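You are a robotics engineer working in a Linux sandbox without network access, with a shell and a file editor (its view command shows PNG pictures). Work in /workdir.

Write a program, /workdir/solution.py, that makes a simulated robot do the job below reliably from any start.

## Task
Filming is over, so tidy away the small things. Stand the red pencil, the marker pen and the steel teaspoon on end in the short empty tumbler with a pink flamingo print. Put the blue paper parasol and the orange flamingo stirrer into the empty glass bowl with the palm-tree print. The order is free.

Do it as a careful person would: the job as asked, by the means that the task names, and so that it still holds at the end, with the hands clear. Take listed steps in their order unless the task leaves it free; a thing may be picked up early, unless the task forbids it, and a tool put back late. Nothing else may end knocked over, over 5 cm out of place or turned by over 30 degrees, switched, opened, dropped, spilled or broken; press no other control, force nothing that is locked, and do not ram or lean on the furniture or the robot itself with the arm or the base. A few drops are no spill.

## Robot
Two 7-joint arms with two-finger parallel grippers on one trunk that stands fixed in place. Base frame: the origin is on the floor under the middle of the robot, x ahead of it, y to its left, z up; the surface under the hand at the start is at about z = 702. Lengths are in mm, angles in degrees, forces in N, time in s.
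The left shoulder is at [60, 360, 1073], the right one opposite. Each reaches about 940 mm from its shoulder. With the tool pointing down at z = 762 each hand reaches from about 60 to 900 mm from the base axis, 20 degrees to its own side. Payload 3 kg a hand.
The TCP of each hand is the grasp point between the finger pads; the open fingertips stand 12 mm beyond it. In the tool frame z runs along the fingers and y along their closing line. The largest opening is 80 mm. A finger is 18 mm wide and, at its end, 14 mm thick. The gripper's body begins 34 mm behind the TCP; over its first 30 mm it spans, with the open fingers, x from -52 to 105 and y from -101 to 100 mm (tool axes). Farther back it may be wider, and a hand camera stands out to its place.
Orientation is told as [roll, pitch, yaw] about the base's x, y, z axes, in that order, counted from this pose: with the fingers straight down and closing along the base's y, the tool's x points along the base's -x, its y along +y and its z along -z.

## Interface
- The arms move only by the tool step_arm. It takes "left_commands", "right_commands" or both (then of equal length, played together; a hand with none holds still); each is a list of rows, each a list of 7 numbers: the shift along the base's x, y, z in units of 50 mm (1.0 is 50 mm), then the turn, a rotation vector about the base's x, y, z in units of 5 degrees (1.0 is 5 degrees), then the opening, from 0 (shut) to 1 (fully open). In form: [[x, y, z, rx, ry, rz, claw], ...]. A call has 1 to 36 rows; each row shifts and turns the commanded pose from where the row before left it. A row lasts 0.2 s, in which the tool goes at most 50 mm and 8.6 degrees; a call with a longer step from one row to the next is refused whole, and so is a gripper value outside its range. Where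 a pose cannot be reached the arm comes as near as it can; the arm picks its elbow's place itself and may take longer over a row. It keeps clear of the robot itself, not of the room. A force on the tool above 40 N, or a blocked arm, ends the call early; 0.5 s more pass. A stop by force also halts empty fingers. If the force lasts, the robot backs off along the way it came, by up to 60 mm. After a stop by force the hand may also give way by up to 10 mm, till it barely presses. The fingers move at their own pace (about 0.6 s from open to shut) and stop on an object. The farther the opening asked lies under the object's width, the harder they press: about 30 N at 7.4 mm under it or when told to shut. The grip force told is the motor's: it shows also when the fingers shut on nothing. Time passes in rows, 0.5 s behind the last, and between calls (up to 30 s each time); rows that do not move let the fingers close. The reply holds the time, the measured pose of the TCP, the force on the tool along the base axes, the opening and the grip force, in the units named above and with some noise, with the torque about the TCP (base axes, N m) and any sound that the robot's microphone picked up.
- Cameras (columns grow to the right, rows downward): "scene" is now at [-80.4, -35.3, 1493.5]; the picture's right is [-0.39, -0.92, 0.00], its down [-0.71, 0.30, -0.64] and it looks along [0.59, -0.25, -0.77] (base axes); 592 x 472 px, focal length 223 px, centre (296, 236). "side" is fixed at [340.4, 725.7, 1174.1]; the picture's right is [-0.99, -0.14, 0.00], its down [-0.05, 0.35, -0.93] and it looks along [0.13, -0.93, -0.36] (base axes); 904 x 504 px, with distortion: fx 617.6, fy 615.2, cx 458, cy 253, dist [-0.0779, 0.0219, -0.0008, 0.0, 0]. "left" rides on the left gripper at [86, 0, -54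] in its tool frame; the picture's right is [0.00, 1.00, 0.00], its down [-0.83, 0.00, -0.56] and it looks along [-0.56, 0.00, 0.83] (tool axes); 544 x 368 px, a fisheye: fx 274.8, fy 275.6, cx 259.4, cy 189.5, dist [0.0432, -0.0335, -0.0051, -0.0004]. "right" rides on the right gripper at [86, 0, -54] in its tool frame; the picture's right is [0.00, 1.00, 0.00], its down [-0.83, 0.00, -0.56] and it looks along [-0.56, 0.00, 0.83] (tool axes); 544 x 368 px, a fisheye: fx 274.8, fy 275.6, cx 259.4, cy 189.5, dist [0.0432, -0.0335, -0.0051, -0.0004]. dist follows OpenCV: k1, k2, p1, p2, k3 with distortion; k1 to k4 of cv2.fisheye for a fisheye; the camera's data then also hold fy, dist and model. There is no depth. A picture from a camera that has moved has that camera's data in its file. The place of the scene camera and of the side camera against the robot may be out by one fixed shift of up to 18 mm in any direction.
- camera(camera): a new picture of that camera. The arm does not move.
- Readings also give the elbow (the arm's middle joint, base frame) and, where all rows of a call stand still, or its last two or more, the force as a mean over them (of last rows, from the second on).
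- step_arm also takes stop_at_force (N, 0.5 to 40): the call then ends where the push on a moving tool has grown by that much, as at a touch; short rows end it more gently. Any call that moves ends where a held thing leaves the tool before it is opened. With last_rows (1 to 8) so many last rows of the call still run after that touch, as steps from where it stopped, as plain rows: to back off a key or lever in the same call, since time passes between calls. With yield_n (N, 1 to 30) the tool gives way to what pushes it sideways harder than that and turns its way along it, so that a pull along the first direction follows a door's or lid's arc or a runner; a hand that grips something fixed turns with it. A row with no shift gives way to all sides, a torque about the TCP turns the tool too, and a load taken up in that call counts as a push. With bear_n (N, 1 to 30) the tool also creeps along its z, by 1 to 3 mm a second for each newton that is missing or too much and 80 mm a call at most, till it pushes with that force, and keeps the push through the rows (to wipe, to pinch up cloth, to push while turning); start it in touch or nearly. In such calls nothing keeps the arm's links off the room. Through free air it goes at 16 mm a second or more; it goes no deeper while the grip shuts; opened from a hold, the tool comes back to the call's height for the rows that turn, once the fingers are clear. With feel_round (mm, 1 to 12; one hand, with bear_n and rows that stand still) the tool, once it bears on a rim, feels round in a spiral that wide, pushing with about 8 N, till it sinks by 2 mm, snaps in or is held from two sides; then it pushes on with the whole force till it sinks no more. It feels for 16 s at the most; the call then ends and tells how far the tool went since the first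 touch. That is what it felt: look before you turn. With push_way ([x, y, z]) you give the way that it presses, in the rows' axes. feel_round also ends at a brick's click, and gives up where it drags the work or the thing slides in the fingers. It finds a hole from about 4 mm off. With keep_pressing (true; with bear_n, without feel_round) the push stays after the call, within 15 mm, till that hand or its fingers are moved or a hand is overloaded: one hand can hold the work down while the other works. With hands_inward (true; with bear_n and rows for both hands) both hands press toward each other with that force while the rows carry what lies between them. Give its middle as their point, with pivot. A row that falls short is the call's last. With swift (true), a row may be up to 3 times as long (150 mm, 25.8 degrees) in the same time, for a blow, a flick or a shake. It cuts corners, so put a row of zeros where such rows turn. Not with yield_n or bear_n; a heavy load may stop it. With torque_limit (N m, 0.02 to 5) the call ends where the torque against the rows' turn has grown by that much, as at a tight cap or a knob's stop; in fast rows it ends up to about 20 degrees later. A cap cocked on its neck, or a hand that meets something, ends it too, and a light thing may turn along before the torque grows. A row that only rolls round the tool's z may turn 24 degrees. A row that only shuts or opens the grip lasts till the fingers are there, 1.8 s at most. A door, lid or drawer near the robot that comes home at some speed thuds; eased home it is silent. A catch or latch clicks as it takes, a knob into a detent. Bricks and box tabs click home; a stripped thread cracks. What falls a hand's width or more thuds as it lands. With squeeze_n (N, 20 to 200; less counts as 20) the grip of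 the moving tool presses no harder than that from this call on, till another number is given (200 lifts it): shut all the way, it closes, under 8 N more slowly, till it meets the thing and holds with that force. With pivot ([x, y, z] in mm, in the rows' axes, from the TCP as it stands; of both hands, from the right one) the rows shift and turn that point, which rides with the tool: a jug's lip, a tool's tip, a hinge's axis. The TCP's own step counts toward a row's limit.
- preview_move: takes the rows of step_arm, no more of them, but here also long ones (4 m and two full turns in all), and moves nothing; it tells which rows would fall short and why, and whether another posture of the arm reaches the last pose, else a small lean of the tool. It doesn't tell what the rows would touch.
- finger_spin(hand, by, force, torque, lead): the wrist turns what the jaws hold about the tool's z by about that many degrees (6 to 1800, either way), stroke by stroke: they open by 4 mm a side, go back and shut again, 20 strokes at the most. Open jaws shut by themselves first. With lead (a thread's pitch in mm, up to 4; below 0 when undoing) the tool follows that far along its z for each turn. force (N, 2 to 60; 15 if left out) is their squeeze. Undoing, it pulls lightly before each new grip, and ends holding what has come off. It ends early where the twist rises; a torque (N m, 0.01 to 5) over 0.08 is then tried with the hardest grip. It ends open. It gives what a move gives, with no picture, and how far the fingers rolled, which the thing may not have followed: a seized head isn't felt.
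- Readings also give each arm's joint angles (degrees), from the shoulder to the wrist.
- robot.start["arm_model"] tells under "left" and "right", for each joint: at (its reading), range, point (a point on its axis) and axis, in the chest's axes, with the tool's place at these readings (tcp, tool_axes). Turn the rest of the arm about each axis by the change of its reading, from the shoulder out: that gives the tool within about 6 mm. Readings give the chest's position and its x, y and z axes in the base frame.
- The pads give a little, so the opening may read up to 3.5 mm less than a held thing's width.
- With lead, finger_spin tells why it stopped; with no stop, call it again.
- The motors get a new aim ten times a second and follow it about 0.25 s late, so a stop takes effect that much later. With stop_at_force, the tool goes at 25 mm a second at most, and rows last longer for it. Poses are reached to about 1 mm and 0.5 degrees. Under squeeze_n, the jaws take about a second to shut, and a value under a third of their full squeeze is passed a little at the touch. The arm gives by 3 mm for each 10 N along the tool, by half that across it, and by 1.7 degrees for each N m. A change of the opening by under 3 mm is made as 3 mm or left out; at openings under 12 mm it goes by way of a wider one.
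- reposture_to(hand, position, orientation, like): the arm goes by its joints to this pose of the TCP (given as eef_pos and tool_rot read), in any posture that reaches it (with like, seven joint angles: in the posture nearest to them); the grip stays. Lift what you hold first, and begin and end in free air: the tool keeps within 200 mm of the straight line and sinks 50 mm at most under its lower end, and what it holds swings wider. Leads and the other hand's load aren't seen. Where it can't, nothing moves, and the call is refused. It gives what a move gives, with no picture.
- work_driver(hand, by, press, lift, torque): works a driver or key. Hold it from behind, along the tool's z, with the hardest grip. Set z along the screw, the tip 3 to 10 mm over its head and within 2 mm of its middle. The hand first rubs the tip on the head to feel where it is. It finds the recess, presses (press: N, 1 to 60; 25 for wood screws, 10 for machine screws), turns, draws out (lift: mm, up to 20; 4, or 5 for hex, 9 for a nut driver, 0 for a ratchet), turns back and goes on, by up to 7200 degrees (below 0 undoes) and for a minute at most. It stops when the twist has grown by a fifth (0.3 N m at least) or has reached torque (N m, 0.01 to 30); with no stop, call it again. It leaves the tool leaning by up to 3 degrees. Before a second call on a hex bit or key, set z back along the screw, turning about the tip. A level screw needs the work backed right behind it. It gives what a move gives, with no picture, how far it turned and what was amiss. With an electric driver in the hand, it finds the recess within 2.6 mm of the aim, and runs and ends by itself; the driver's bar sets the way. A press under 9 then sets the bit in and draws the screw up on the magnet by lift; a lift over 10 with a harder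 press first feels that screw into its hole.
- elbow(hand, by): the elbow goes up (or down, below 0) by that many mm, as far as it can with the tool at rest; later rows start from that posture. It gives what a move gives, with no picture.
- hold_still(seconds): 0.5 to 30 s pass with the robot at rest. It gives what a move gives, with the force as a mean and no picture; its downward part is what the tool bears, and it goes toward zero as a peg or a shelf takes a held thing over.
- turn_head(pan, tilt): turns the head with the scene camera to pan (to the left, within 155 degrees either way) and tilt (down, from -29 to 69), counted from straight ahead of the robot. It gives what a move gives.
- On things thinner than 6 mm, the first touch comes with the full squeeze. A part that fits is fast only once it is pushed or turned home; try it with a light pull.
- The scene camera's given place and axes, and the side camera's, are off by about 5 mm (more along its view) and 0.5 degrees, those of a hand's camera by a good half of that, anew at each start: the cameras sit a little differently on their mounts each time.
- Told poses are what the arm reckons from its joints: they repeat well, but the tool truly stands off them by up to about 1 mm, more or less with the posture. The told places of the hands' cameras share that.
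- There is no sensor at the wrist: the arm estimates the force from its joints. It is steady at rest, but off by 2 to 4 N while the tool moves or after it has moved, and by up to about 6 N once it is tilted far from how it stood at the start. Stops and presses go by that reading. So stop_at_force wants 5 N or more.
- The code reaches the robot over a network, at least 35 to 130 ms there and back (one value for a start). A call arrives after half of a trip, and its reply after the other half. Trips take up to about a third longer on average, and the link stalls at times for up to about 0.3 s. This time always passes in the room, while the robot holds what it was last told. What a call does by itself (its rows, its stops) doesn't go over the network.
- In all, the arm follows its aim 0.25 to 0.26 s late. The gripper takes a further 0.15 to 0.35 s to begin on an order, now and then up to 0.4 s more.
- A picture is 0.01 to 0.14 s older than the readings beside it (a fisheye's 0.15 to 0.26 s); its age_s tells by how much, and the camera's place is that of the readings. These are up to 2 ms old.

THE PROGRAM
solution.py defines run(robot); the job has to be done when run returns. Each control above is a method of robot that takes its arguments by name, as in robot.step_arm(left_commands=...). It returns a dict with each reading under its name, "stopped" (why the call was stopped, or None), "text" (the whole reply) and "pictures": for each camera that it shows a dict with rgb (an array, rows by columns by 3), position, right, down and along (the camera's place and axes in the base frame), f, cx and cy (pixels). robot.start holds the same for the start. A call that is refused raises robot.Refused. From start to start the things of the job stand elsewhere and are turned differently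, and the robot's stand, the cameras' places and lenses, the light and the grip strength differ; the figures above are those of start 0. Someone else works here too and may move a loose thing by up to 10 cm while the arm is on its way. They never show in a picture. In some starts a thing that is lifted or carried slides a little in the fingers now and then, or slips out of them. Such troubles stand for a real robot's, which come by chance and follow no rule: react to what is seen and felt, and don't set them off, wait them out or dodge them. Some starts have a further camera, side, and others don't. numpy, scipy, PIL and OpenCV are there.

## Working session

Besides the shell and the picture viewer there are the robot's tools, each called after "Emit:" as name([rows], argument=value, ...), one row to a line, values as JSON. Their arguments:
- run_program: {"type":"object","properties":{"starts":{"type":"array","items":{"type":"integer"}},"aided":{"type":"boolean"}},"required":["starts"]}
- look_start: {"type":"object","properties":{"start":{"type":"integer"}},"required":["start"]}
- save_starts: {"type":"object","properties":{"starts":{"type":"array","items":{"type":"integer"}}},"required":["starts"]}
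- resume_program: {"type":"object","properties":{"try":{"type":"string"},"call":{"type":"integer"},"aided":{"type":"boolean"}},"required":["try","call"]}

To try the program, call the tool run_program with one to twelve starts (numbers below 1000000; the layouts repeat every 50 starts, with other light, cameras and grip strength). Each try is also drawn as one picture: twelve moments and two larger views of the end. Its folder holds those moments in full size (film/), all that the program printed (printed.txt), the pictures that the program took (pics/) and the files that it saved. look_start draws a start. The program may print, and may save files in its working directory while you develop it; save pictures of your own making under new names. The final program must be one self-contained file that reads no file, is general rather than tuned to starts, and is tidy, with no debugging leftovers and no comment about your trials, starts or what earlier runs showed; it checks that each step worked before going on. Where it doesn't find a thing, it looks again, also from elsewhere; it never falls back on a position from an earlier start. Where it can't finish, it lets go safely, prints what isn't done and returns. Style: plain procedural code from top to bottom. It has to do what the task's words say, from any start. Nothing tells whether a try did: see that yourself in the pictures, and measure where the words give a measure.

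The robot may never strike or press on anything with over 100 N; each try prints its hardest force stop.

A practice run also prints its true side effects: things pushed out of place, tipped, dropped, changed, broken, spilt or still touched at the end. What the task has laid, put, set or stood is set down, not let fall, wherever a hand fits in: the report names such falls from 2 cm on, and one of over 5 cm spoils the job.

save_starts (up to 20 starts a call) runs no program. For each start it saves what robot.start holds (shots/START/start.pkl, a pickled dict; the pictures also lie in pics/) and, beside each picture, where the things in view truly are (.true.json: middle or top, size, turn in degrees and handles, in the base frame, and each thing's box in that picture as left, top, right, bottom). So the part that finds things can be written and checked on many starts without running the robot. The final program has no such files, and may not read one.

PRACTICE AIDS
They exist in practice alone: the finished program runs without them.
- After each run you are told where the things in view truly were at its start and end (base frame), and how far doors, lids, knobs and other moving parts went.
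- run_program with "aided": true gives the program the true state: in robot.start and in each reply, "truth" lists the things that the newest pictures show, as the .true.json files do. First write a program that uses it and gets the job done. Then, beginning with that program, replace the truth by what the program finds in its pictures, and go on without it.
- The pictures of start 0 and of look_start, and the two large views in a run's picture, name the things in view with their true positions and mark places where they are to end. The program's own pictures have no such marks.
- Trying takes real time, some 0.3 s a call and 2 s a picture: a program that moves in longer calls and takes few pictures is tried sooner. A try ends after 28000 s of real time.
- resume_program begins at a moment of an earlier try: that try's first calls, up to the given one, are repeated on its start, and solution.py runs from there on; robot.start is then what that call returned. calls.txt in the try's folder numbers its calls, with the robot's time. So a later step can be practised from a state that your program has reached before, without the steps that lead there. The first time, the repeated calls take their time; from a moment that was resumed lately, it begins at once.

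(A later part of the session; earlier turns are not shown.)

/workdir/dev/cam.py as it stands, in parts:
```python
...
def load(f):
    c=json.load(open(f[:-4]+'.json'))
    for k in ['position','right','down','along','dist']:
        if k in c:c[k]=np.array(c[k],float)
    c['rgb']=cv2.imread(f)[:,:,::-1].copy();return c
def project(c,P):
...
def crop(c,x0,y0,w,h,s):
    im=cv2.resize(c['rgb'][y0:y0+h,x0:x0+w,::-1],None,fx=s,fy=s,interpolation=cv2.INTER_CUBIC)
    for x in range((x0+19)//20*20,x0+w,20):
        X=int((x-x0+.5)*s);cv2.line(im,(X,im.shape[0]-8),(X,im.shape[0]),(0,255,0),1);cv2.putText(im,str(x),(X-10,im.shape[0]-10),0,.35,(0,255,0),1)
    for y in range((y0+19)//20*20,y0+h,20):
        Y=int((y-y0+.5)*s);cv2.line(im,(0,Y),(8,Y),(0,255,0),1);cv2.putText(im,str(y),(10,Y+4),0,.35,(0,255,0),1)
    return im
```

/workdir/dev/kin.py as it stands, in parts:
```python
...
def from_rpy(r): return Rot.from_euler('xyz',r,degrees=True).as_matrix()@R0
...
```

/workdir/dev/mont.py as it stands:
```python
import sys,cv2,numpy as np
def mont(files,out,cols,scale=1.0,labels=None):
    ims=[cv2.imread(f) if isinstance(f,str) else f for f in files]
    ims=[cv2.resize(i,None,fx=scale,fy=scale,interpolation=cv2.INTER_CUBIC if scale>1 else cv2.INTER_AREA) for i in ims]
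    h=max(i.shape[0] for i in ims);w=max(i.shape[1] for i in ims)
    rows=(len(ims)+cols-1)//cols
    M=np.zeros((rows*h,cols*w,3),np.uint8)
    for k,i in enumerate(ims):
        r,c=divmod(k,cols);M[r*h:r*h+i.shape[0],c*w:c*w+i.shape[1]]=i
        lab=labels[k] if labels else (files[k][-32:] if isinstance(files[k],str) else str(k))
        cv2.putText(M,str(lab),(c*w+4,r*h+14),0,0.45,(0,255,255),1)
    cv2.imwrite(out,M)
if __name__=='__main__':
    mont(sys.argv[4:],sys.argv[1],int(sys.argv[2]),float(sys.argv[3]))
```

Emit:
run_program(starts=[1], aided=true)

```text
start 1: the program ran to its end; ended at 60 s after 54 calls; force stops 0; side effects: stirrer is still touched; picture: runs/005_start1/film.png
truly, at the start (base frame, mm): pencil middle [579.0, 120.0, 706.0], turned -91.0 degrees; flamingo tumbler middle [645.0, -84.0, 745.0], turned 131.0 degrees; marker pen middle [437.0, 36.0, 711.0], turned -105.0 degrees; teaspoon middle [780.0, 99.0, 709.0], turned -7.0 degrees; paper cocktail parasol middle [871.0, 19.0, 830.0], turned -85.0 degrees; medium palm-print bowl middle [625.0, -275.0, 742.0], turned -85.0 degrees; flamingo stirrer middle [888.0, 29.0, 808.0], turned -89.0 degrees; big palm-print bowl middle [850.0, -206.0, 758.0], turned -90.0 degrees; palm-print tumbler middle [470.0, -350.0, 745.0], turned -90.0 degrees; potted climbing plant middle [740.0, -470.0, 815.0], turned -90.0 degrees; spotted paper straw middle [892.0, 15.0, 825.0], turned -88.0 degrees; small nursery pot middle [545.0, -520.0, 744.0], turned -90.0 degrees; small flamingo bowl middle [330.0, -340.0, 738.0], turned -90.0 degrees; flamingo tumbler middle [929.0, -360.0, 745.0], turned -90.0 degrees; tall flamingo glass middle [879.0, 20.0, 782.0], turned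 -90.0 degrees; small palm-print bowl middle [310.0, -180.0, 738.0], turned -90.0 degrees
truly, at the end (base frame, mm): pencil middle [579.0, 120.0, 706.0], turned -91.0 degrees; flamingo tumbler middle [645.0, -84.0, 745.0], turned 131.0 degrees; marker pen middle [437.0, 36.0, 711.0], turned -105.0 degrees; teaspoon middle [780.0, 99.0, 709.0], turned -7.0 degrees; paper cocktail parasol middle [620.0, -273.0, 725.0], turned -127.0 degrees; medium palm-print bowl middle [625.0, -275.0, 742.0], turned -85.0 degrees; flamingo stirrer middle [889.0, 78.0, 982.0], turned -87.0 degrees; spotted paper straw middle [891.0, 12.0, 825.0], turned -86.0 degrees; tall flamingo glass middle [879.0, 20.0, 782.0], turned -90.0 degrees; small nursery pot middle [545.0, -520.0, 744.0], turned -90.0 degrees; flour scoop middle [380.0, -570.0, 723.0], turned -90.0 degrees; palm-print tumbler middle [470.0, -350.0, 745.0], turned -90.0 degrees; small flamingo bowl middle [330.0, -340.0, 738.0], turned -90.0 degrees; wooden spoon middle [250.0, -570.0, 710.0], turned -90.0 degrees; big palm-print bowl middle [850.0, -206.0, 758.0], turned -90.0 degrees; potted climbing plant middle [740.0, -470.0, 815.0], turned -90.0 degrees
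truly, parts that move: left table drawer slides from 0 (shut) to 300 (open) mm: 0 at the start, 0 to 0 on the way, 0 at the end; pull-out reading board slides from 0 (shut) to 150 (open) mm: 150 at the start, 150 to 150 on the way, 150 at the end
parasol [620.0, -271.0, 750.0] -115.0 43 [682.0, 817.0]
   T flamingo stirrer [886.0, 28.0, 809.0] -89.0 15 [711.0, 906.0]
grip 24.2 0.1 [0.2, -0.9, 0.1] None
   T paper cocktail parasol [620.0, -273.0, 725.0] -127.0 70 [667.0, 783.0]
   T flamingo stirrer [886.0, 28.0, 809.0] -89.0 15 [711.0, 906.0]
l [ 577.1 -221.9 1024.8] e [-0.1  0.  -0.1] 0.4  [ 28  32  22  98 -34  14  25] F [0.7, -2.3, -0.9] g 24.2 0.0
   T paper cocktail parasol [620.0, -273.0, 725.0] -127.0 70 [667.0, 783.0]
   T flamingo stirrer [886.0, 28.0, 809.0] -89.0 15 [711.0, 906.0]
   T spotted paper straw [892.0, 14.0, 825.0] -87.0 16 [714.0, 936.0]
l [837.1  67.5 916.4] e [-0.7 -1.   0.2] 0.4  [ 21  53  -7  85 -33 -15  33] F [0.9, -1.0, -0.6] g 32.1 0.0
   T paper cocktail parasol [620.0, -273.0, 725.0] -127.0 70 [667.0, 783.0]
   T flamingo stirrer [886.0, 28.0, 809.0] -88.0 15 [711.0, 906.0]
   T spotted paper straw [892.0, 14.0, 825.0] -87.0 16 [714.0, 936.0]
   T tall flamingo glass [879.0, 20.0, 782.0] -90.0 0 [702.0, 862.0]
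l [888.5  47.9 877.3] e [-0.2 -0.  -0.4] 0.3  [ 15  69   4  61 -33  -5  27] F [1.2, 0.2, 0.6] g 32.1 0.0
   T paper cocktail parasol [620.0, -273.0, 725.0] -127.0 70 [667.0, 783.0]
   T flamingo stirrer [886.0, 28.0, 809.0] -88.0 15 [711.0, 906.0]
   T spotted paper straw [892.0, 14.0, 825.0] -87.0 16 [714.0, 936.0]
   T tall flamingo glass [879.0, 20.0, 782.0] -90.0 0 [702.0, 862.0]
grip 16.7 30.1 [1.2, 0.4, 0.6] None
   T paper cocktail parasol [620.0, -273.0, 725.0] -127.0 70 [667.0, 783.0]
   T flamingo stirrer [886.0, 29.0, 808.0] -88.0 16 [711.0, 905.0]
   T spotted paper straw [892.0, 14.0, 825.0] -87.0 17 [714.0, 936.0]
   T tall flamingo glass [879.0, 20.0, 782.0] -90.0 0 [702.0, 862.0]
l [890.2  61.9 925.3] e [ 0.5  0.4 -0.5] 0.3  [ 11  62   8  67 -34  -4  25] F [0.6, -1.7, -1.3] g 16.7 30.3
   T paper cocktail parasol [620.0, -273.0, 725.0] -127.0 70 [667.0, 783.0]
   T flamingo stirrer [888.0, 43.0, 856.0] -88.0 16 [759.0, 953.0]
   T spotted paper straw [891.0, 13.0, 825.0] -86.0 16 [714.0, 937.0]
   T tall flamingo glass [879.0, 20.0, 782.0] -90.0 0 [702.0, 862.0]
l [ 892.4   97.2 1051.2] e [0.1 0.6 0.2] 0.3  [ -1  49  22  74 -36   6  18] F [0.9, -1.6, -0.8] g 16.5 30.0
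   T paper cocktail parasol [620.0, -273.0, 725.0] -127.0 70 [667.0, 783.0]
   T flamingo stirrer [889.0, 78.0, 982.0] -87.0 17 [885.0, 1079.0]
   T spotted paper straw [891.0, 12.0, 825.0] -86.0 16 [714.0, 937.0]
   T tall flamingo glass [879.0, 20.0, 782.0] -90.0 0 [702.0, 862.0]
```

```bash
cd /workdir; grep -v -e straw -e tall runs/005_start1/printed.txt | head -42; f=$(ls runs/005_start1/pics/*left.png | sed -n '3,9p;12,14p'); python3 dev/mont.py view/a.png 4 0.85 $f
```

```text
r [ 399.  -499.8 1098.9] e [-1.   0.2 -1.1] 0.1  [ -8 -35 -13 147  -8  67 -15] F [-0.5, -0.1, 0.0] g 80.1 0.0
l [400.3 190.1 730.5] e [0.3 0.1 0.5] 0.2  [ 25  26   0 154  -9   0  33] F [0.3, -0.1, 1.0] g 23.8 0.0
l [400.6 189.7 714.2] e [ 0.6 -0.3 14.2] 0.2 stopped in row 11 (left hand): the force on the tool changed by as much as was asked; the commanded pose now lies on the row's line, as far along as the tool got [ 25  29  -1 153  -8  -2  33] F [0.8, -0.6, 1.4] g 23.8 0.1
[0.7, -0.6, 1.5]
l [399.4 190.  799.3] e [-0.6  0.  -0.7] 0.4  [ 21  11   5 159  -6  10  31] F [1.5, 0.3, -0.5] g 23.8 0.0
l [400.  189.7 731. ] e [ 0.  -0.3  1. ] 0.5  [  8  32  12 133   7  49  14] F [-0.2, -0.2, 1.3] g 23.8 0.2
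l [400.8 189.9 717.3] e [ 0.8 -0.1 17.3] 0.4 stopped in row 10 (left hand): the force on the tool changed by as much as was asked; the commanded pose now lies on the row's line, as far along as the tool got [  9  35  12 132   7  47  14] F [0.0, 0.1, 0.3] g 23.8 0.1
[0.1, 0.1, 0.4]
l [398.9 189.9 799.7] e [-1.1 -0.1 -0.3] 0.3  [  8  21  14 136   9  56  15] F [-0.8, 1.6, -0.8] g 23.8 0.1
l [500.  189.4 950.4] e [ 0.  -0.6  0.4] 0.1  [  8  -2  13 141   1  41  20] F [-0.2, -0.9, -0.3] g 23.8 0.0
l [817.6  10.2 931.1] e [-0.  -0.4  0. ] 0.3  [ 23  52   6  67 -32  41  21] F [0.8, -0.6, 1.2] g 15.6 0.1
   T paper cocktail parasol [871.0, 19.0, 830.0] -85.0 28 [770.0, 891.0]
   T flamingo stirrer [888.0, 29.0, 808.0] -89.0 16 [711.0, 905.0]
l [840.2  14.5 886.8] e [-0.9  0.4 -0.3] 0.2  [ 22  61   6  57 -31  41  19] F [0.9, -0.3, 0.7] g 15.6 0.1
   T paper cocktail parasol [871.0, 19.0, 830.0] -85.0 28 [770.0, 891.0]
   T flamingo stirrer [888.0, 29.0, 808.0] -89.0 16 [711.0, 905.0]
l [844.6  14.3 880.6] e [-0.  -0.3  0.1] 0.2  [ 22  63   6  55 -31  42  18] F [-0.3, -0.8, 1.4] g 15.6 0.0
   T paper cocktail parasol [871.0, 19.0, 830.0] -85.0 28 [770.0, 891.0]
   T flamingo stirrer [888.0, 29.0, 808.0] -89.0 16 [711.0, 905.0]
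grip 2.2 30.2 [-1.2, -0.2, 2.1] None
   T paper cocktail parasol [873.0, 19.0, 831.0] -85.0 31 [771.0, 892.0]
   T flamingo stirrer [885.0, 28.0, 808.0] -89.0 16 [711.0, 906.0]
l [827.7  12.3 913.2] e [ 0.7  0.3 -0.3] 0.2  [ 23  56   6  63 -31  41  20] F [0.7, 0.5, 0.1] g 2.2 30.0
   T paper cocktail parasol [856.0, 16.0, 863.0] -85.0 31 [803.0, 924.0]
   T flamingo stirrer [885.0, 28.0, 808.0] -89.0 15 [711.0, 906.0]
l [784.6   4.8 992.4] e [-0.1 -0.9 -0.3] 0.4  [ 24  42   7  76 -31  44  22] F [1.3, -0.9, 0.0] g 2.2 30.0
   T paper cocktail parasol [812.0, 9.0, 942.0] -85.0 30 [882.0, 1003.0]
   T flamingo stirrer [885.0, 28.0, 808.0] -89.0 15 [711.0, 906.0]
l [ 595.7 -241.9  942.3] e [-0.   0.6  0.3] 0.4  [ 34  44  15  90 -38   9  28] F [0.9, 0.3, -1.3] g 2.2 30.1
   T paper cocktail parasol [621.0, -270.0, 899.0] -115.0 43 [831.0, 967.0]
   T flamingo stirrer [885.0, 28.0, 808.0] -89.0 15 [711.0, 906.0]
l [ 595.6 -242.4  812.3] e [-0.1  0.1  0.3] 0.2  [ 41  58   4  83 -39  -1  34] F [1.3, 0.4, -0.2] g 2.2 30.0
l [ 595.4 -242.6  792.8] e [-0.3 -0.1 -1.2] 0.5  [ 41  61   4  81 -39  -2  33] F [1.2, -0.7, -0.1] g 2.2 29.9
   T paper cocktail parasol [620.0, -271.0, 750.0] -115.0 43 [682.0, 817.0]
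   T flamingo stirrer [886.0, 28.0, 809.0] -89.0 15 [711.0, 906.0]
grip 24.2 0.1 [0.2, -0.9, 0.1] None
   T paper cocktail parasol [620.0, -273.0, 725.0] -127.0 70 [667.0, 783.0]
   T flamingo stirrer [886.0, 28.0, 809.0] -89.0 15 [711.0, 906.0]
l [ 577.1 -221.9 1024.8] e [-0.1  0.  -0.1] 0.4  [ 28  32  22  98 -34  14  25] F [0.7, -2.3, -0.9] g 24.2 0.0
   T paper cocktail parasol [620.0, -273.0, 725.0] -127.0 70 [667.0, 783.0]
   T flamingo stirrer [886.0, 28.0, 809.0] -89.0 15 [711.0, 906.0]
l [837.1  67.5 916.4] e [-0.7 -1.   0.2] 0.4  [ 21  53  -7  85 -33 -15  33] F [0.9, -1.0, -0.6] g 32.1 0.0
```

View /workdir/view/a.png

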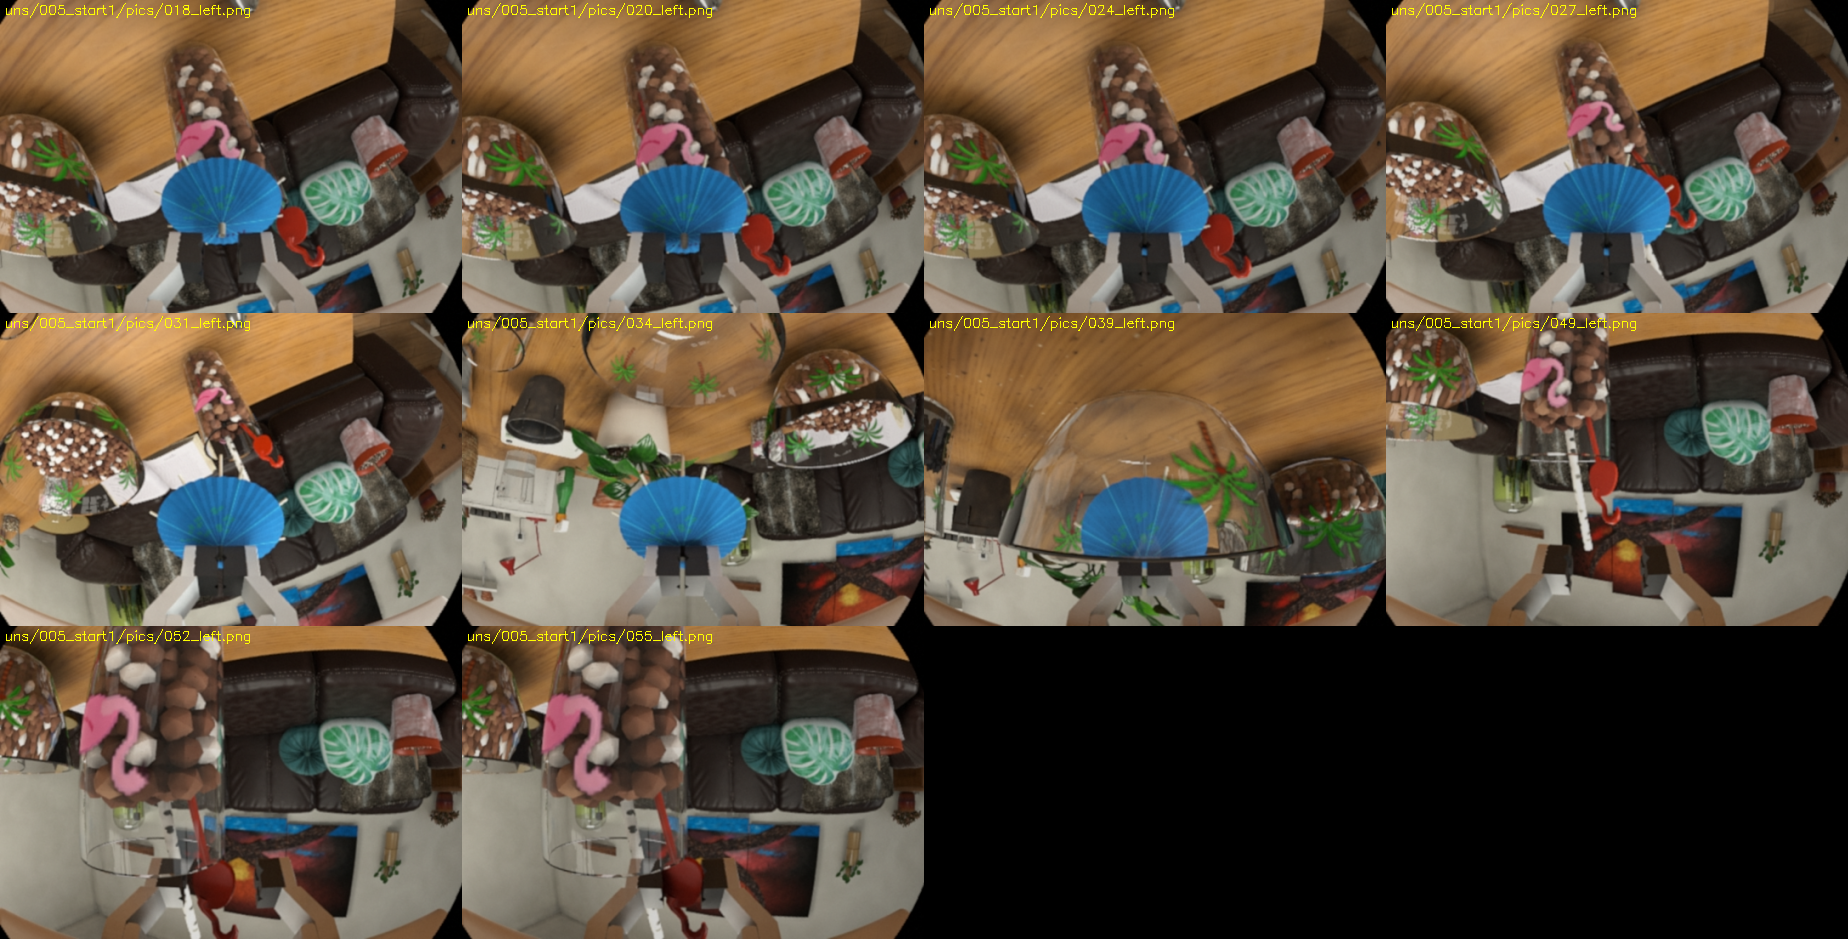

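```bash
cd /workdir; cat > dev/t5.py <<'E'
import sys,glob,pickle,itertools;sys.path.insert(0,'dev')
from cam import *;from mont import mont;from kin import *
B=[((-9,40,-6),(9,54,12)),((-9,-54,-6),(9,-40,12)),((-22,-101,-60),(22,101,-34)),((-32,-101,-100),(32,101,-60)),((-52,-18,-85),(-20,18,-42)),((70,-16,-80),(108,16,-42)),((-45,-45,-207),(45,45,-100))]
L=[]
for s in (1,2,3,4,9,29):
    c=load(f'shots/{s}/pics/000_side.png');st=pickle.load(open(f'shots/{s}/start.pkl','rb'))
    p=np.array(st['left_eef_pos']);R=from_rpy(st['left_tool_rot'])
    u=project(c,p+R@[20,0,-60]);x0=int(max(0,u[0]-150));y0=int(max(0,u[1]-130));im=crop(c,x0,y0,300,240,2)
    for lo,hi in B:
        V=list(itertools.product(*zip(lo,hi)))
        for a,b in itertools.combinations(V,2):
            if sum(i!=j for i,j in zip(a,b))==1:
                A=((project(c,np.array([a,b])@R.T+p)-[x0,y0]+.5)*2).astype(int);cv2.line(im,tuple(A[0]),tuple(A[1]),(0,0,255),1)
    L.append(im)
mont(L,'view/a.png',3)
E
python3 dev/t5.py
```

```text
(no output)
```

View /workdir/view/a.png

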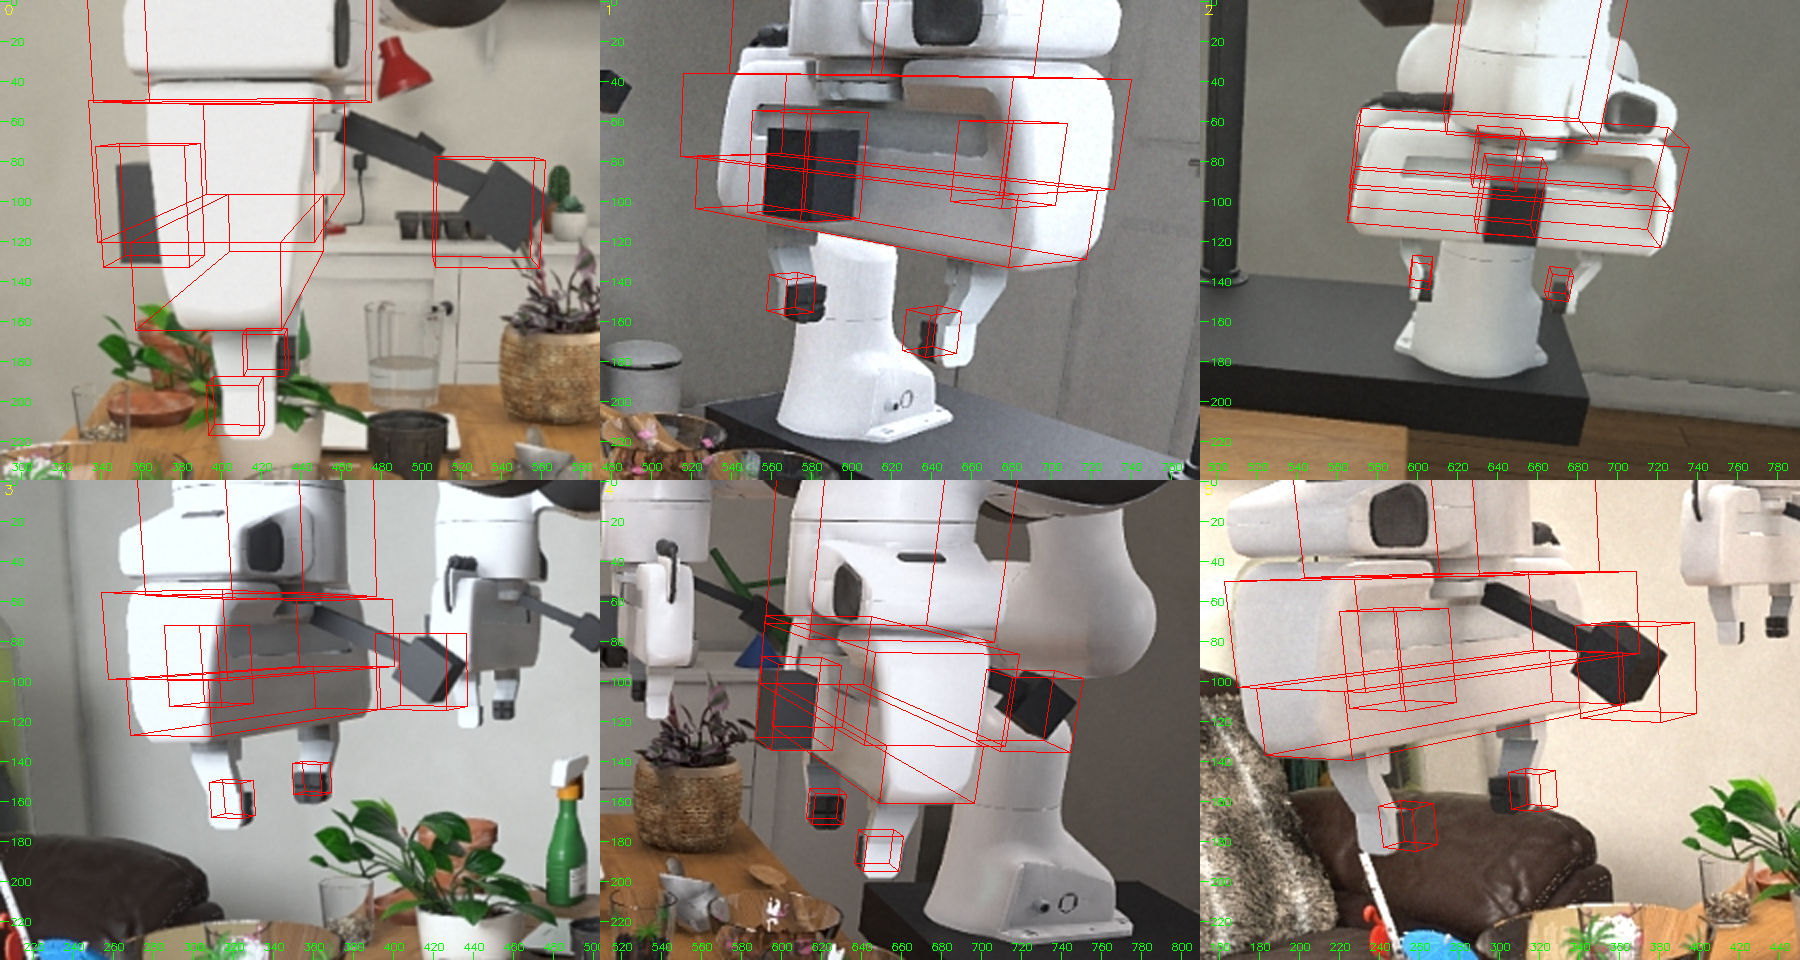

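```bash
cd /workdir; cat > dev/core.py <<'E'
import numpy as np
from scipy.spatial.transform import Rotation

UP = np.array([0., 0., 1.])
TOOL_DOWN = np.diag([-1., 1., -1.])

def unit(v):
    v = np.asarray(v, float)
    return v / np.maximum(np.linalg.norm(v, axis=-1, keepdims=True), 1e-9)

def rotation(vector):
    return Rotation.from_rotvec(vector, degrees=True).as_matrix()

def rotation_vector(matrix):
    return Rotation.from_matrix(matrix).as_rotvec(degrees=True)

def heading(azimuth):
    a = np.radians(azimuth)
    return np.stack([np.cos(a), np.sin(a), np.zeros_like(a)], -1)

def frame(z, x):
    z = unit(z)
    x = unit(x - z * np.sum(x * z, -1, keepdims=True))
    x, z = np.broadcast_arrays(x, z)
    return np.stack([x, np.cross(z, x), z], -1)

def tool_pose(azimuth, tilt, spin=0.):
    azimuth, tilt, spin = np.broadcast_arrays(*[np.asarray(a, float) for a in (azimuth, tilt, spin)])
    return Rotation.from_euler('ZYZ', np.stack([azimuth, 180 - tilt, spin], -1), degrees=True).as_matrix()

def arm_model(start, hand):
    m = start['arm_model'][hand]
    axes, origin = np.array(start['chest axes']).T, np.array(start['chest position'])
    return {'at': np.array(m['at']), 'range': np.array(m['range']),
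            'point': np.array(m['point']) @ axes.T + origin, 'axis': unit(m['axis']) @ axes.T,
            'tcp': axes @ m['tcp'] + origin, 'tool': axes @ np.array(m['tool_axes']).T}

def forward(arm, q):
    turn, shift = np.tile(np.eye(3), (len(q), 1, 1)), np.zeros((len(q), 3))
    points, axes = [], []
    for j in range(7):
        points.append(turn @ arm['point'][j] + shift)
        axes.append(turn @ arm['axis'][j])
        turn = turn @ rotation(np.outer(q[:, j] - arm['at'][j], arm['axis'][j]))
        shift = points[-1] - turn @ arm['point'][j]
    return turn @ arm['tcp'] + shift, turn @ arm['tool'], np.stack(points, 1), np.stack(axes, 1)

def inverse(arm, p, R, seed=None):
    low, high = arm['range'][:, 0] + 5, arm['range'][:, 1] - 5
    low[3] = 33
    if seed is None:
        q = np.tile([0., 40, 0, 95, 0, 45, 0], (len(p), 1))
        away = p - arm['point'][0]
        q[:, 0] = np.degrees(np.arctan2(away[:, 1], away[:, 0])) * np.sign(arm['axis'][0, 2])
        _, R1, _, axes = forward(arm, q)
        twist = R1.transpose(0, 2, 1) @ R
        roll = np.degrees(np.arctan2(twist[:, 1, 0] - twist[:, 0, 1], twist[:, 0, 0] + twist[:, 1, 1]))
        q[:, 6] = roll * np.sum(axes[:, 6] * R1[:, :, 2], 1)
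        middle = (low[6] + high[6]) / 2
        low[6], high[6] = -720, 720
    else:
        q = np.array(np.broadcast_to(seed, (len(p), 7)))
    for step in range(45):
        if step == 20 and seed is None:
            q[:, 6] = (q[:, 6] - middle + 180) % 360 + middle - 180
            low[6], high[6] = arm['range'][6] + [5, -5]
        p1, R1, points, axes = forward(arm, q)
        miss = np.hstack([p - p1, 200 * np.radians(rotation_vector(R @ R1.transpose(0, 2, 1)))])
        J = np.concatenate([np.cross(axes, p1[:, None] - points), 200 * axes], 2)
        J[(q <= low) | (q >= high)] *= 0.3
        J[:, 2] *= 0.5
        change = np.degrees(J @ np.linalg.solve(J.transpose(0, 2, 1) @ J + 60 * np.eye(6), miss[..., None]))[..., 0]
        change[:, 2] *= 0.5
        q = np.clip(q + change / np.maximum(1, np.abs(change).max(1, keepdims=True) / 15), low, high)
    return q, np.linalg.norm(miss, axis=1) < 1.0
E
cat > dev/lib.py <<'E'
from core import *
np.set_printoptions(precision=1,suppress=True)
class S: last=None
def pose(h): return np.array(S.last[h+'_eef_pos'],float),Rotation.from_euler('xyz',S.last[h+'_tool_rot'],degrees=True).as_matrix()@TOOL_DOWN
def follow(robot,h,P,R,claw,v=30,w=7,still=0,**kw):
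    p0,R1=pose(h);rows=[]
    for p,r in zip(P,R):
        d=p-p0;t=rotation_vector(r@R1.T);n=int(max(1,np.ceil(np.linalg.norm(d)/v),np.ceil(np.linalg.norm(t)/w)))
        rows+=[list(d/n/50)+list(t/n/5)+[claw]]*n;p0,R1=p,r
    rows+=[[0]*6+[claw]]*still
    for i in range(0,len(rows),36):
        S.last=robot.step_arm(**{h+'_commands':rows[i:i+36]},**kw)
        if S.last['stopped']: break
    p1,R2=pose(h)
    print(h[0],p1,'e',(p1-p).round(1),round(np.linalg.norm(rotation_vector(r@R2.T)),1),(S.last['stopped'] or '')[:70],np.round(S.last[h+'_joint angles']).astype(int),'g',S.last[h+'_finger_gap'])
def goto(robot,h,p,R,claw,**kw): follow(robot,h,[np.array(p,float)],[R],claw,**kw)
def travel(robot,h,p,R,claw,**kw):
    arm=arm_model(robot.start,h);q,ok=inverse(arm,np.array([p],float),R[None]);q0=np.array(S.last[h+'_joint angles']);print('  plan',q.round(),ok)
    n=int(np.abs(q[0]-q0).max()/6)+2;t=np.linspace(0,1,n+1)[1:,None]
    P,RR,_,_=forward(arm,q0+(q[0]-q0)*t);p0=pose(h)[0];P[:,2]=np.maximum(P[:,2],p0[2]+(p[2]-p0[2])*t[:,0]);P[-1]=p;RR[-1]=R
    follow(robot,h,P,RR,claw,**kw)
def grip(robot,h,c,**kw):
    S.last=robot.step_arm(**{h+'_commands':[[0]*6+[c]]*4},**kw);print('grip',S.last[h+'_finger_gap'],S.last[h+'_grip_force'],S.last[h+'_contact_force'],S.last['stopped'])
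def see(robot,cams,names):
    T={}
    for c in cams:
        r=robot.camera(camera=c)
        for t in r['truth']: T[t['name']]=t
    for n,t in T.items():
        if any(k in n for k in names): print('   T',n,t['centre'],t['yaw'],t['tilt'],t['foot_top_z'])
    return T
E
cat > solution.py <<'E'
import sys;sys.path.insert(0,'/workdir/dev')
from lib import *
def run(robot):
    S.last=robot.start
    h='left';N=['spoon','marker','pencil']
    goto(robot,'right',[560,-330,900],tool_pose(70,30),1)
    T=np.array([645,-84,702.])
    for name,c,yaw,L,s,hz,tilt,phi,r0,r1 in [('teaspoon',[780,99],-7,140,112,3,25,-110,12,30),('marker',[437,36],-105,135,118,9,25,10,3,23),('pencil',[579,120],-91,172,150,4,25,130,12,28)]:
        d=heading(yaw);A=np.array([*c,702+hz])+d*L/2;G=A-d*s
        R=tool_pose(yaw,tilt,180);P=G-UP*hz+UP*(12*np.cos(np.radians(tilt))+9*np.sin(np.radians(tilt)))-d*5
        travel(robot,h,P+UP*150,R,.45,still=2);see(robot,[h],[name])
        goto(robot,h,P+UP*8,R,.45);goto(robot,h,P-UP*3,R,.45,v=2,stop_at_force=6)
        grip(robot,h,0);P,R=pose(h);e=R.T@(A-P);u=R.T@-d
        goto(robot,h,P+UP*200,R,0,still=2);see(robot,[h,'side'],[name]);print('expect',A-d*L/2+UP*200)
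        F=T+heading(phi)*r0+UP*8;U=unit(T+heading(phi)*r1+UP*85-F)
        R=frame(U,heading(-40))@frame(u,UP).T
        travel(robot,h,F+U*110-R@e,R,0,still=2);see(robot,[h,'right'],[name])
        goto(robot,h,F+U*15-R@e,R,0,v=15);goto(robot,h,F-U*10-R@e,R,0,v=2,stop_at_force=6);P,R=pose(h);print('foot',P+R@e-T)
        see(robot,[h,'right'],[name])
        grip(robot,h,(S.last[h+'_finger_gap']+16)/80);g=S.last[h+'_finger_gap']/80
        goto(robot,h,P-R[:,2]*30,R,g,v=8);goto(robot,h,P-R[:,2]*30+UP*120,R,g,still=2)
        see(robot,['right','side'],N)
    travel(robot,h,T+[-50,50,230],tool_pose(-40,-10),1,still=2);see(robot,['left'],N)
E
```

```text
(no output)
```

Emit:
run_program(starts=[1], aided=true)

```text
start 1: the program ran to its end; ended at 109 s after 65 calls; force stops 1, the hardest at 40 N; side effects: none; picture: runs/006_start1/film.png
truly, at the start (base frame, mm): pencil middle [579.0, 120.0, 706.0], turned -91.0 degrees; flamingo tumbler middle [645.0, -84.0, 745.0], turned 131.0 degrees; marker pen middle [437.0, 36.0, 711.0], turned -105.0 degrees; teaspoon middle [780.0, 99.0, 709.0], turned -7.0 degrees; paper cocktail parasol middle [871.0, 19.0, 830.0], turned -85.0 degrees; medium palm-print bowl middle [625.0, -275.0, 742.0], turned -85.0 degrees; flamingo stirrer middle [888.0, 29.0, 808.0], turned -89.0 degrees; big palm-print bowl middle [850.0, -206.0, 758.0], turned -90.0 degrees; palm-print tumbler middle [470.0, -350.0, 745.0], turned -90.0 degrees; potted climbing plant middle [740.0, -470.0, 815.0], turned -90.0 degrees; spotted paper straw middle [892.0, 15.0, 825.0], turned -88.0 degrees; small nursery pot middle [545.0, -520.0, 744.0], turned -90.0 degrees; small flamingo bowl middle [330.0, -340.0, 738.0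], turned -90.0 degrees; flamingo tumbler middle [929.0, -360.0, 745.0], turned -90.0 degrees; tall flamingo glass middle [879.0, 20.0, 782.0], turned -90.0 degrees; small palm-print bowl middle [310.0, -180.0, 738.0], turned -90.0 degrees
truly, at the end (base frame, mm): pencil middle [615.0, 55.0, 706.0], turned -95.0 degrees; flamingo tumbler middle [645.0, -84.0, 745.0], turned 130.0 degrees; marker pen middle [668.0, -79.0, 778.0], turned -163.0 degrees; teaspoon middle [636.0, -98.0, 768.0], turned 81.0 degrees; paper cocktail parasol middle [871.0, 19.0, 830.0], turned -85.0 degrees; medium palm-print bowl middle [625.0, -275.0, 742.0], turned -85.0 degrees; flamingo stirrer middle [888.0, 29.0, 808.0], turned -89.0 degrees; palm-print tumbler middle [470.0, -350.0, 745.0], turned -90.0 degrees; potted climbing plant middle [740.0, -470.0, 815.0], turned -90.0 degrees; small nursery pot middle [545.0, -520.0, 744.0], turned -90.0 degrees; small flamingo bowl middle [330.0, -340.0, 738.0], turned -90.0 degrees; spotted paper straw middle [892.0, 15.0, 825.0], turned -88.0 degrees; tall flamingo glass middle [879.0, 20.0, 782.0], turned -90.0 degrees; small palm-print bowl middle [310.0, -180.0, 738.0], turned -90.0 degrees; flour scoop middle [380.0, -570.0, 723.0], turned -90.0 degrees; big palm-print bowl middle [850.0, -206.0, 758.0], turned -90.0 degrees
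truly, parts that move: left table drawer slides from 0 (shut) to 300 (open) mm: 0 at the start, 0 to 0 on the way, 0 at the end
89.9 -73.8 896.8] e [12.4  0.2 52.4] 1.3 stopped in row 6 (left hand): the force on the tool passed its limit a [ -9  69  66  99  41 -30 -82] g 15.8
l [670.8 -73.2 821.8] e [-0.6  1.8  1.6] 0.5  [ -8  76  61 100  26 -33 -71] g 15.8
foot [ 0.5  1.2 -0.1]
   T marker pen [667.0, -79.0, 778.0] -163.0 83 [710.0, 847.0]
grip 31.9 0.0 [1.6, -0.9, -0.8] None
l [653.9 -55.  838.3] e [ 0.1 -0.3  0. ] 0.0  [ -6  65  51 110  13 -33 -47] g 31.9
l [653.6 -54.7 957.9] e [-0.2  0.  -0.4] 0.0  [ -8  45  53 116  23 -25 -43] g 31.9
   T pencil [579.0, 120.0, 706.0] -91.0 0 [702.0, 710.0]
   T marker pen [668.0, -79.0, 778.0] -163.0 82 [709.0, 847.0]
   T teaspoon [636.0, -98.0, 768.0] 81.0 58 [704.0, 832.0]
  plan [[  5.  18.  10. 129.  41.  34.  68.]] [ True]
l [580.3 188.7 866.1] e [ 0.1 -0.3 -0.6] 0.2  [ 14  18   1 129  45  36  66] g 35.9
   T pencil [579.0, 120.0, 706.0] -91.0 0 [702.0, 710.0]
l [580.5 189.4 724.7] e [0.3 0.4 0. ] 0.3  [ 10  39   6 121  57  24  51] g 35.9
l [580.4 189.2 716.8] e [0.2 0.2 3.1] 0.3 stopped in row 6 (left hand): the force on the tool changed by as much [ 10  40   7 120  58  23  50] g 35.9
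grip 6.6 30.1 [1.0, -0.7, -0.4] None
l [579.9 189.1 917.3] e [-0.6  0.   0.5] 0.0  [ 14  12   0 130  40  40  71] g 6.6
   T pencil [579.0, 120.0, 906.0] -91.0 1 [902.0, 910.0]
expect [579. 120. 906.]
  plan [[  9.  35.  27. 136.  -5. -28. -12.]] [False]
l [591.6 -24.1 969.7] e [-2.6  2.9  2.3] 3.9  [ -47   99   84  125 -164   41   72] g 6.6
   T pencil [605.0, -39.0, 902.0] -58.0 98 [816.0, 988.0]
l [593.1 -25.7 963.7] e [-13.6  16.1  89.3] 4.0  [ -47   99   83  124 -164   40   72] g 6.6
l [598.3 -28.1 945.6] e [-11.6  17.6  95.7] 5.2  [ -46   99   82  122 -164   38   71] g 6.6
foot [-30.   31.8  90.9]
   T pencil [607.0, -40.0, 877.0] -88.0 92 [791.0, 963.0]
grip 22.7 0.0 [2.2, -0.9, 0.3] None
l [577.2  -8.7 955. ] e [ 0.1  0.4 -0.1] 0.1  [ -50   95   81  128 -164   38   76] g 22.7
l [ 577.5   -9.6 1074.7] e [ 0.4 -0.5 -0.4] 0.0  [ -51   77   92  128 -146   36   79] g 22.7
   T pencil [615.0, 55.0, 706.0] -95.0 126 [700.0, 711.0]
   T marker pen [668.0, -79.0, 778.0] -163.0 82 [709.0, 847.0]
   T teaspoon [636.0, -98.0, 768.0] 81.0 58 [704.0, 832.0]
  plan [[37. 34. -0. 88. -1. 67. -3.]] [ True]
l [595.2 -33.4 931.5] e [ 0.2  0.6 -0.5] 0.3  [-13  66  76  84 -61  89  26] g 79.6
   T pencil [615.0, 55.0, 706.0] -95.0 126 [700.0, 711.0]
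   T marker pen [668.0, -79.0, 778.0] -163.0 82 [709.0, 847.0]
   T teaspoon [636.0, -98.0, 768.0] 81.0 58 [704.0, 832.0]
```

```bash
cd /workdir; head -40 runs/006_start1/printed.txt | cut -c1-190; f=$(ls runs/006_start1/pics/*{left,right}.png | sort | sed -n '3,14p'); python3 dev/mont.py view/a.png 4 0.85 $f
```

```text
r [ 559.4 -330.   899.7] e [-0.6  0.  -0.3] 0.6  [  -8    8    7  139   54   35 -118] g 80.1
  plan [[  25.   37.   -5.  105.  -13.   14. -154.]] [ True]
l [733.9 104.2 866. ] e [ 0.5 -0.5 -0.7] 0.1  [   2   40   18  102  -46   20 -132] g 36.3
   T teaspoon [780.0, 99.0, 709.0] -7.0 0 [702.0, 716.0]
l [733.  104.7 725. ] e [-0.4 -0.   0.3] 0.2  [  11   57    7   92  -55   10 -121] g 36.3
l [733.  104.8 716.9] e [-0.4  0.1  3.2] 0.3 stopped in row 6 (left hand): the force on the tool changed by as much [  12   58    6   92  -55   10 -120] g 36.3
grip 7.7 30.2 [0.2, 0.4, 0.7] None
l [733.5 105.3 916.5] e [-0.6  0.5  0.1] 0.0  [  -1   35   23  103  -43   25 -135] g 7.7
   T teaspoon [780.0, 99.0, 909.0] -7.0 3 [901.0, 917.0]
expect [780.  99. 905.]
  plan [[ 70.  46. -32. 112.   1. -28.  11.]] [False]
l [ 614.6 -137.1  932.5] e [ 0.3 -0.4  1.4] 0.4  [ 65  44 -24 111   7 -31   1] g 7.7
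   T teaspoon [628.0, -134.0, 887.0] 50.0 89 [816.0, 958.0]
l [ 616.4 -132.3  910.2] e [ -5.3 -16.   71.6] 0.3  [ 69  49 -32 111   0 -33  13] g 7.7
l [ 618.  -131.9  900.5] e [ -5.7 -20.9  86.2] 0.5 stopped in row 12 (left hand): the force on the tool changed by as muc [ 70  50 -33 110  -1 -33  15] g 7.7
foot [ -9.8 -29.4  84.4]
   T teaspoon [631.0, -128.0, 855.0] 54.0 89 [784.0, 927.0]
grip 23.8 0.1 [0.4, -1.1, -0.9] None
l [ 618.  -131.9  901.8] e [ 22.  -14.2 -13.4] 0.1  [ 70  50 -33 110  -1 -33  15] g 23.8
l [ 595.1 -117.6 1034.6] e [-0.9  0.1 -0.6] 0.0  [ 77  30 -38 120  -2 -24   8] g 23.8
   T pencil [579.0, 120.0, 706.0] -91.0 0 [702.0, 710.0]
   T marker pen [437.0, 36.0, 711.0] -105.0 0 [702.0, 720.0]
   T teaspoon [642.0, -100.0, 767.0] 85.0 55 [706.0, 829.0]
  plan [[ 21.   9.  10. 143.  49.  30.  63.]] [ True]
l [451.6  88.9 868.1] e [ 0.2 -0.7  1.4] 0.2  [ 54  10 -23 142  56  34  58] g 35.6
   T marker pen [437.0, 36.0, 711.0] -105.0 0 [702.0, 720.0]
l [451.4  89.5 723.9] e [ 0.  -0.1 -0.8] 0.5  [ 48  34 -14 131  82  32  34] g 35.6
l [451.7  89.4 716.8] e [ 0.3 -0.2  3.1] 0.1 stopped in row 6 (left hand): the force on the tool changed by as much [ 48  36 -14 131  84  31  33] g 35.6
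grip 15.8 29.8 [0.1, -0.3, 1.0] None
l [450.9  90.  917.2] e [-0.8  0.7  0.4] 0.1  [ 53   2 -23 143  45  36  68] g 15.8
   T marker pen [436.0, 36.0, 911.0] -105.0 2 [902.0, 921.0]
expect [437.  36. 911.]
  plan [[  0.  49.  43. 104.  14. -19. -35.]] [ True]
l [701.6 -70.  936.1] e [ 0.5 -0.2 -0.2] 0.4  [ -7  62  64  95  55 -25 -89] g 15.8
   T marker pen [695.0, -78.0, 879.0] -160.0 83 [810.0, 948.0]
l [689.9 -73.8 896.8] e [12.4  0.2 52.4] 1.3 stopped in row 6 (left hand): the force on the tool passed its limit a [ -9  69  66  99  41 -30 -82] g 15.8
l [670.8 -73.2 821.8] e [-0.6  1.8  1.6] 0.5  [ -8  76  61 100  26 -33 -71] g 15.8
foot [ 0.5  1.2 -0.1]
   T marker pen [667.0, -79.0, 778.0] -163.0 83 [710.0, 847.0]
grip 31.9 0.0 [1.6, -0.9, -0.8] None
```

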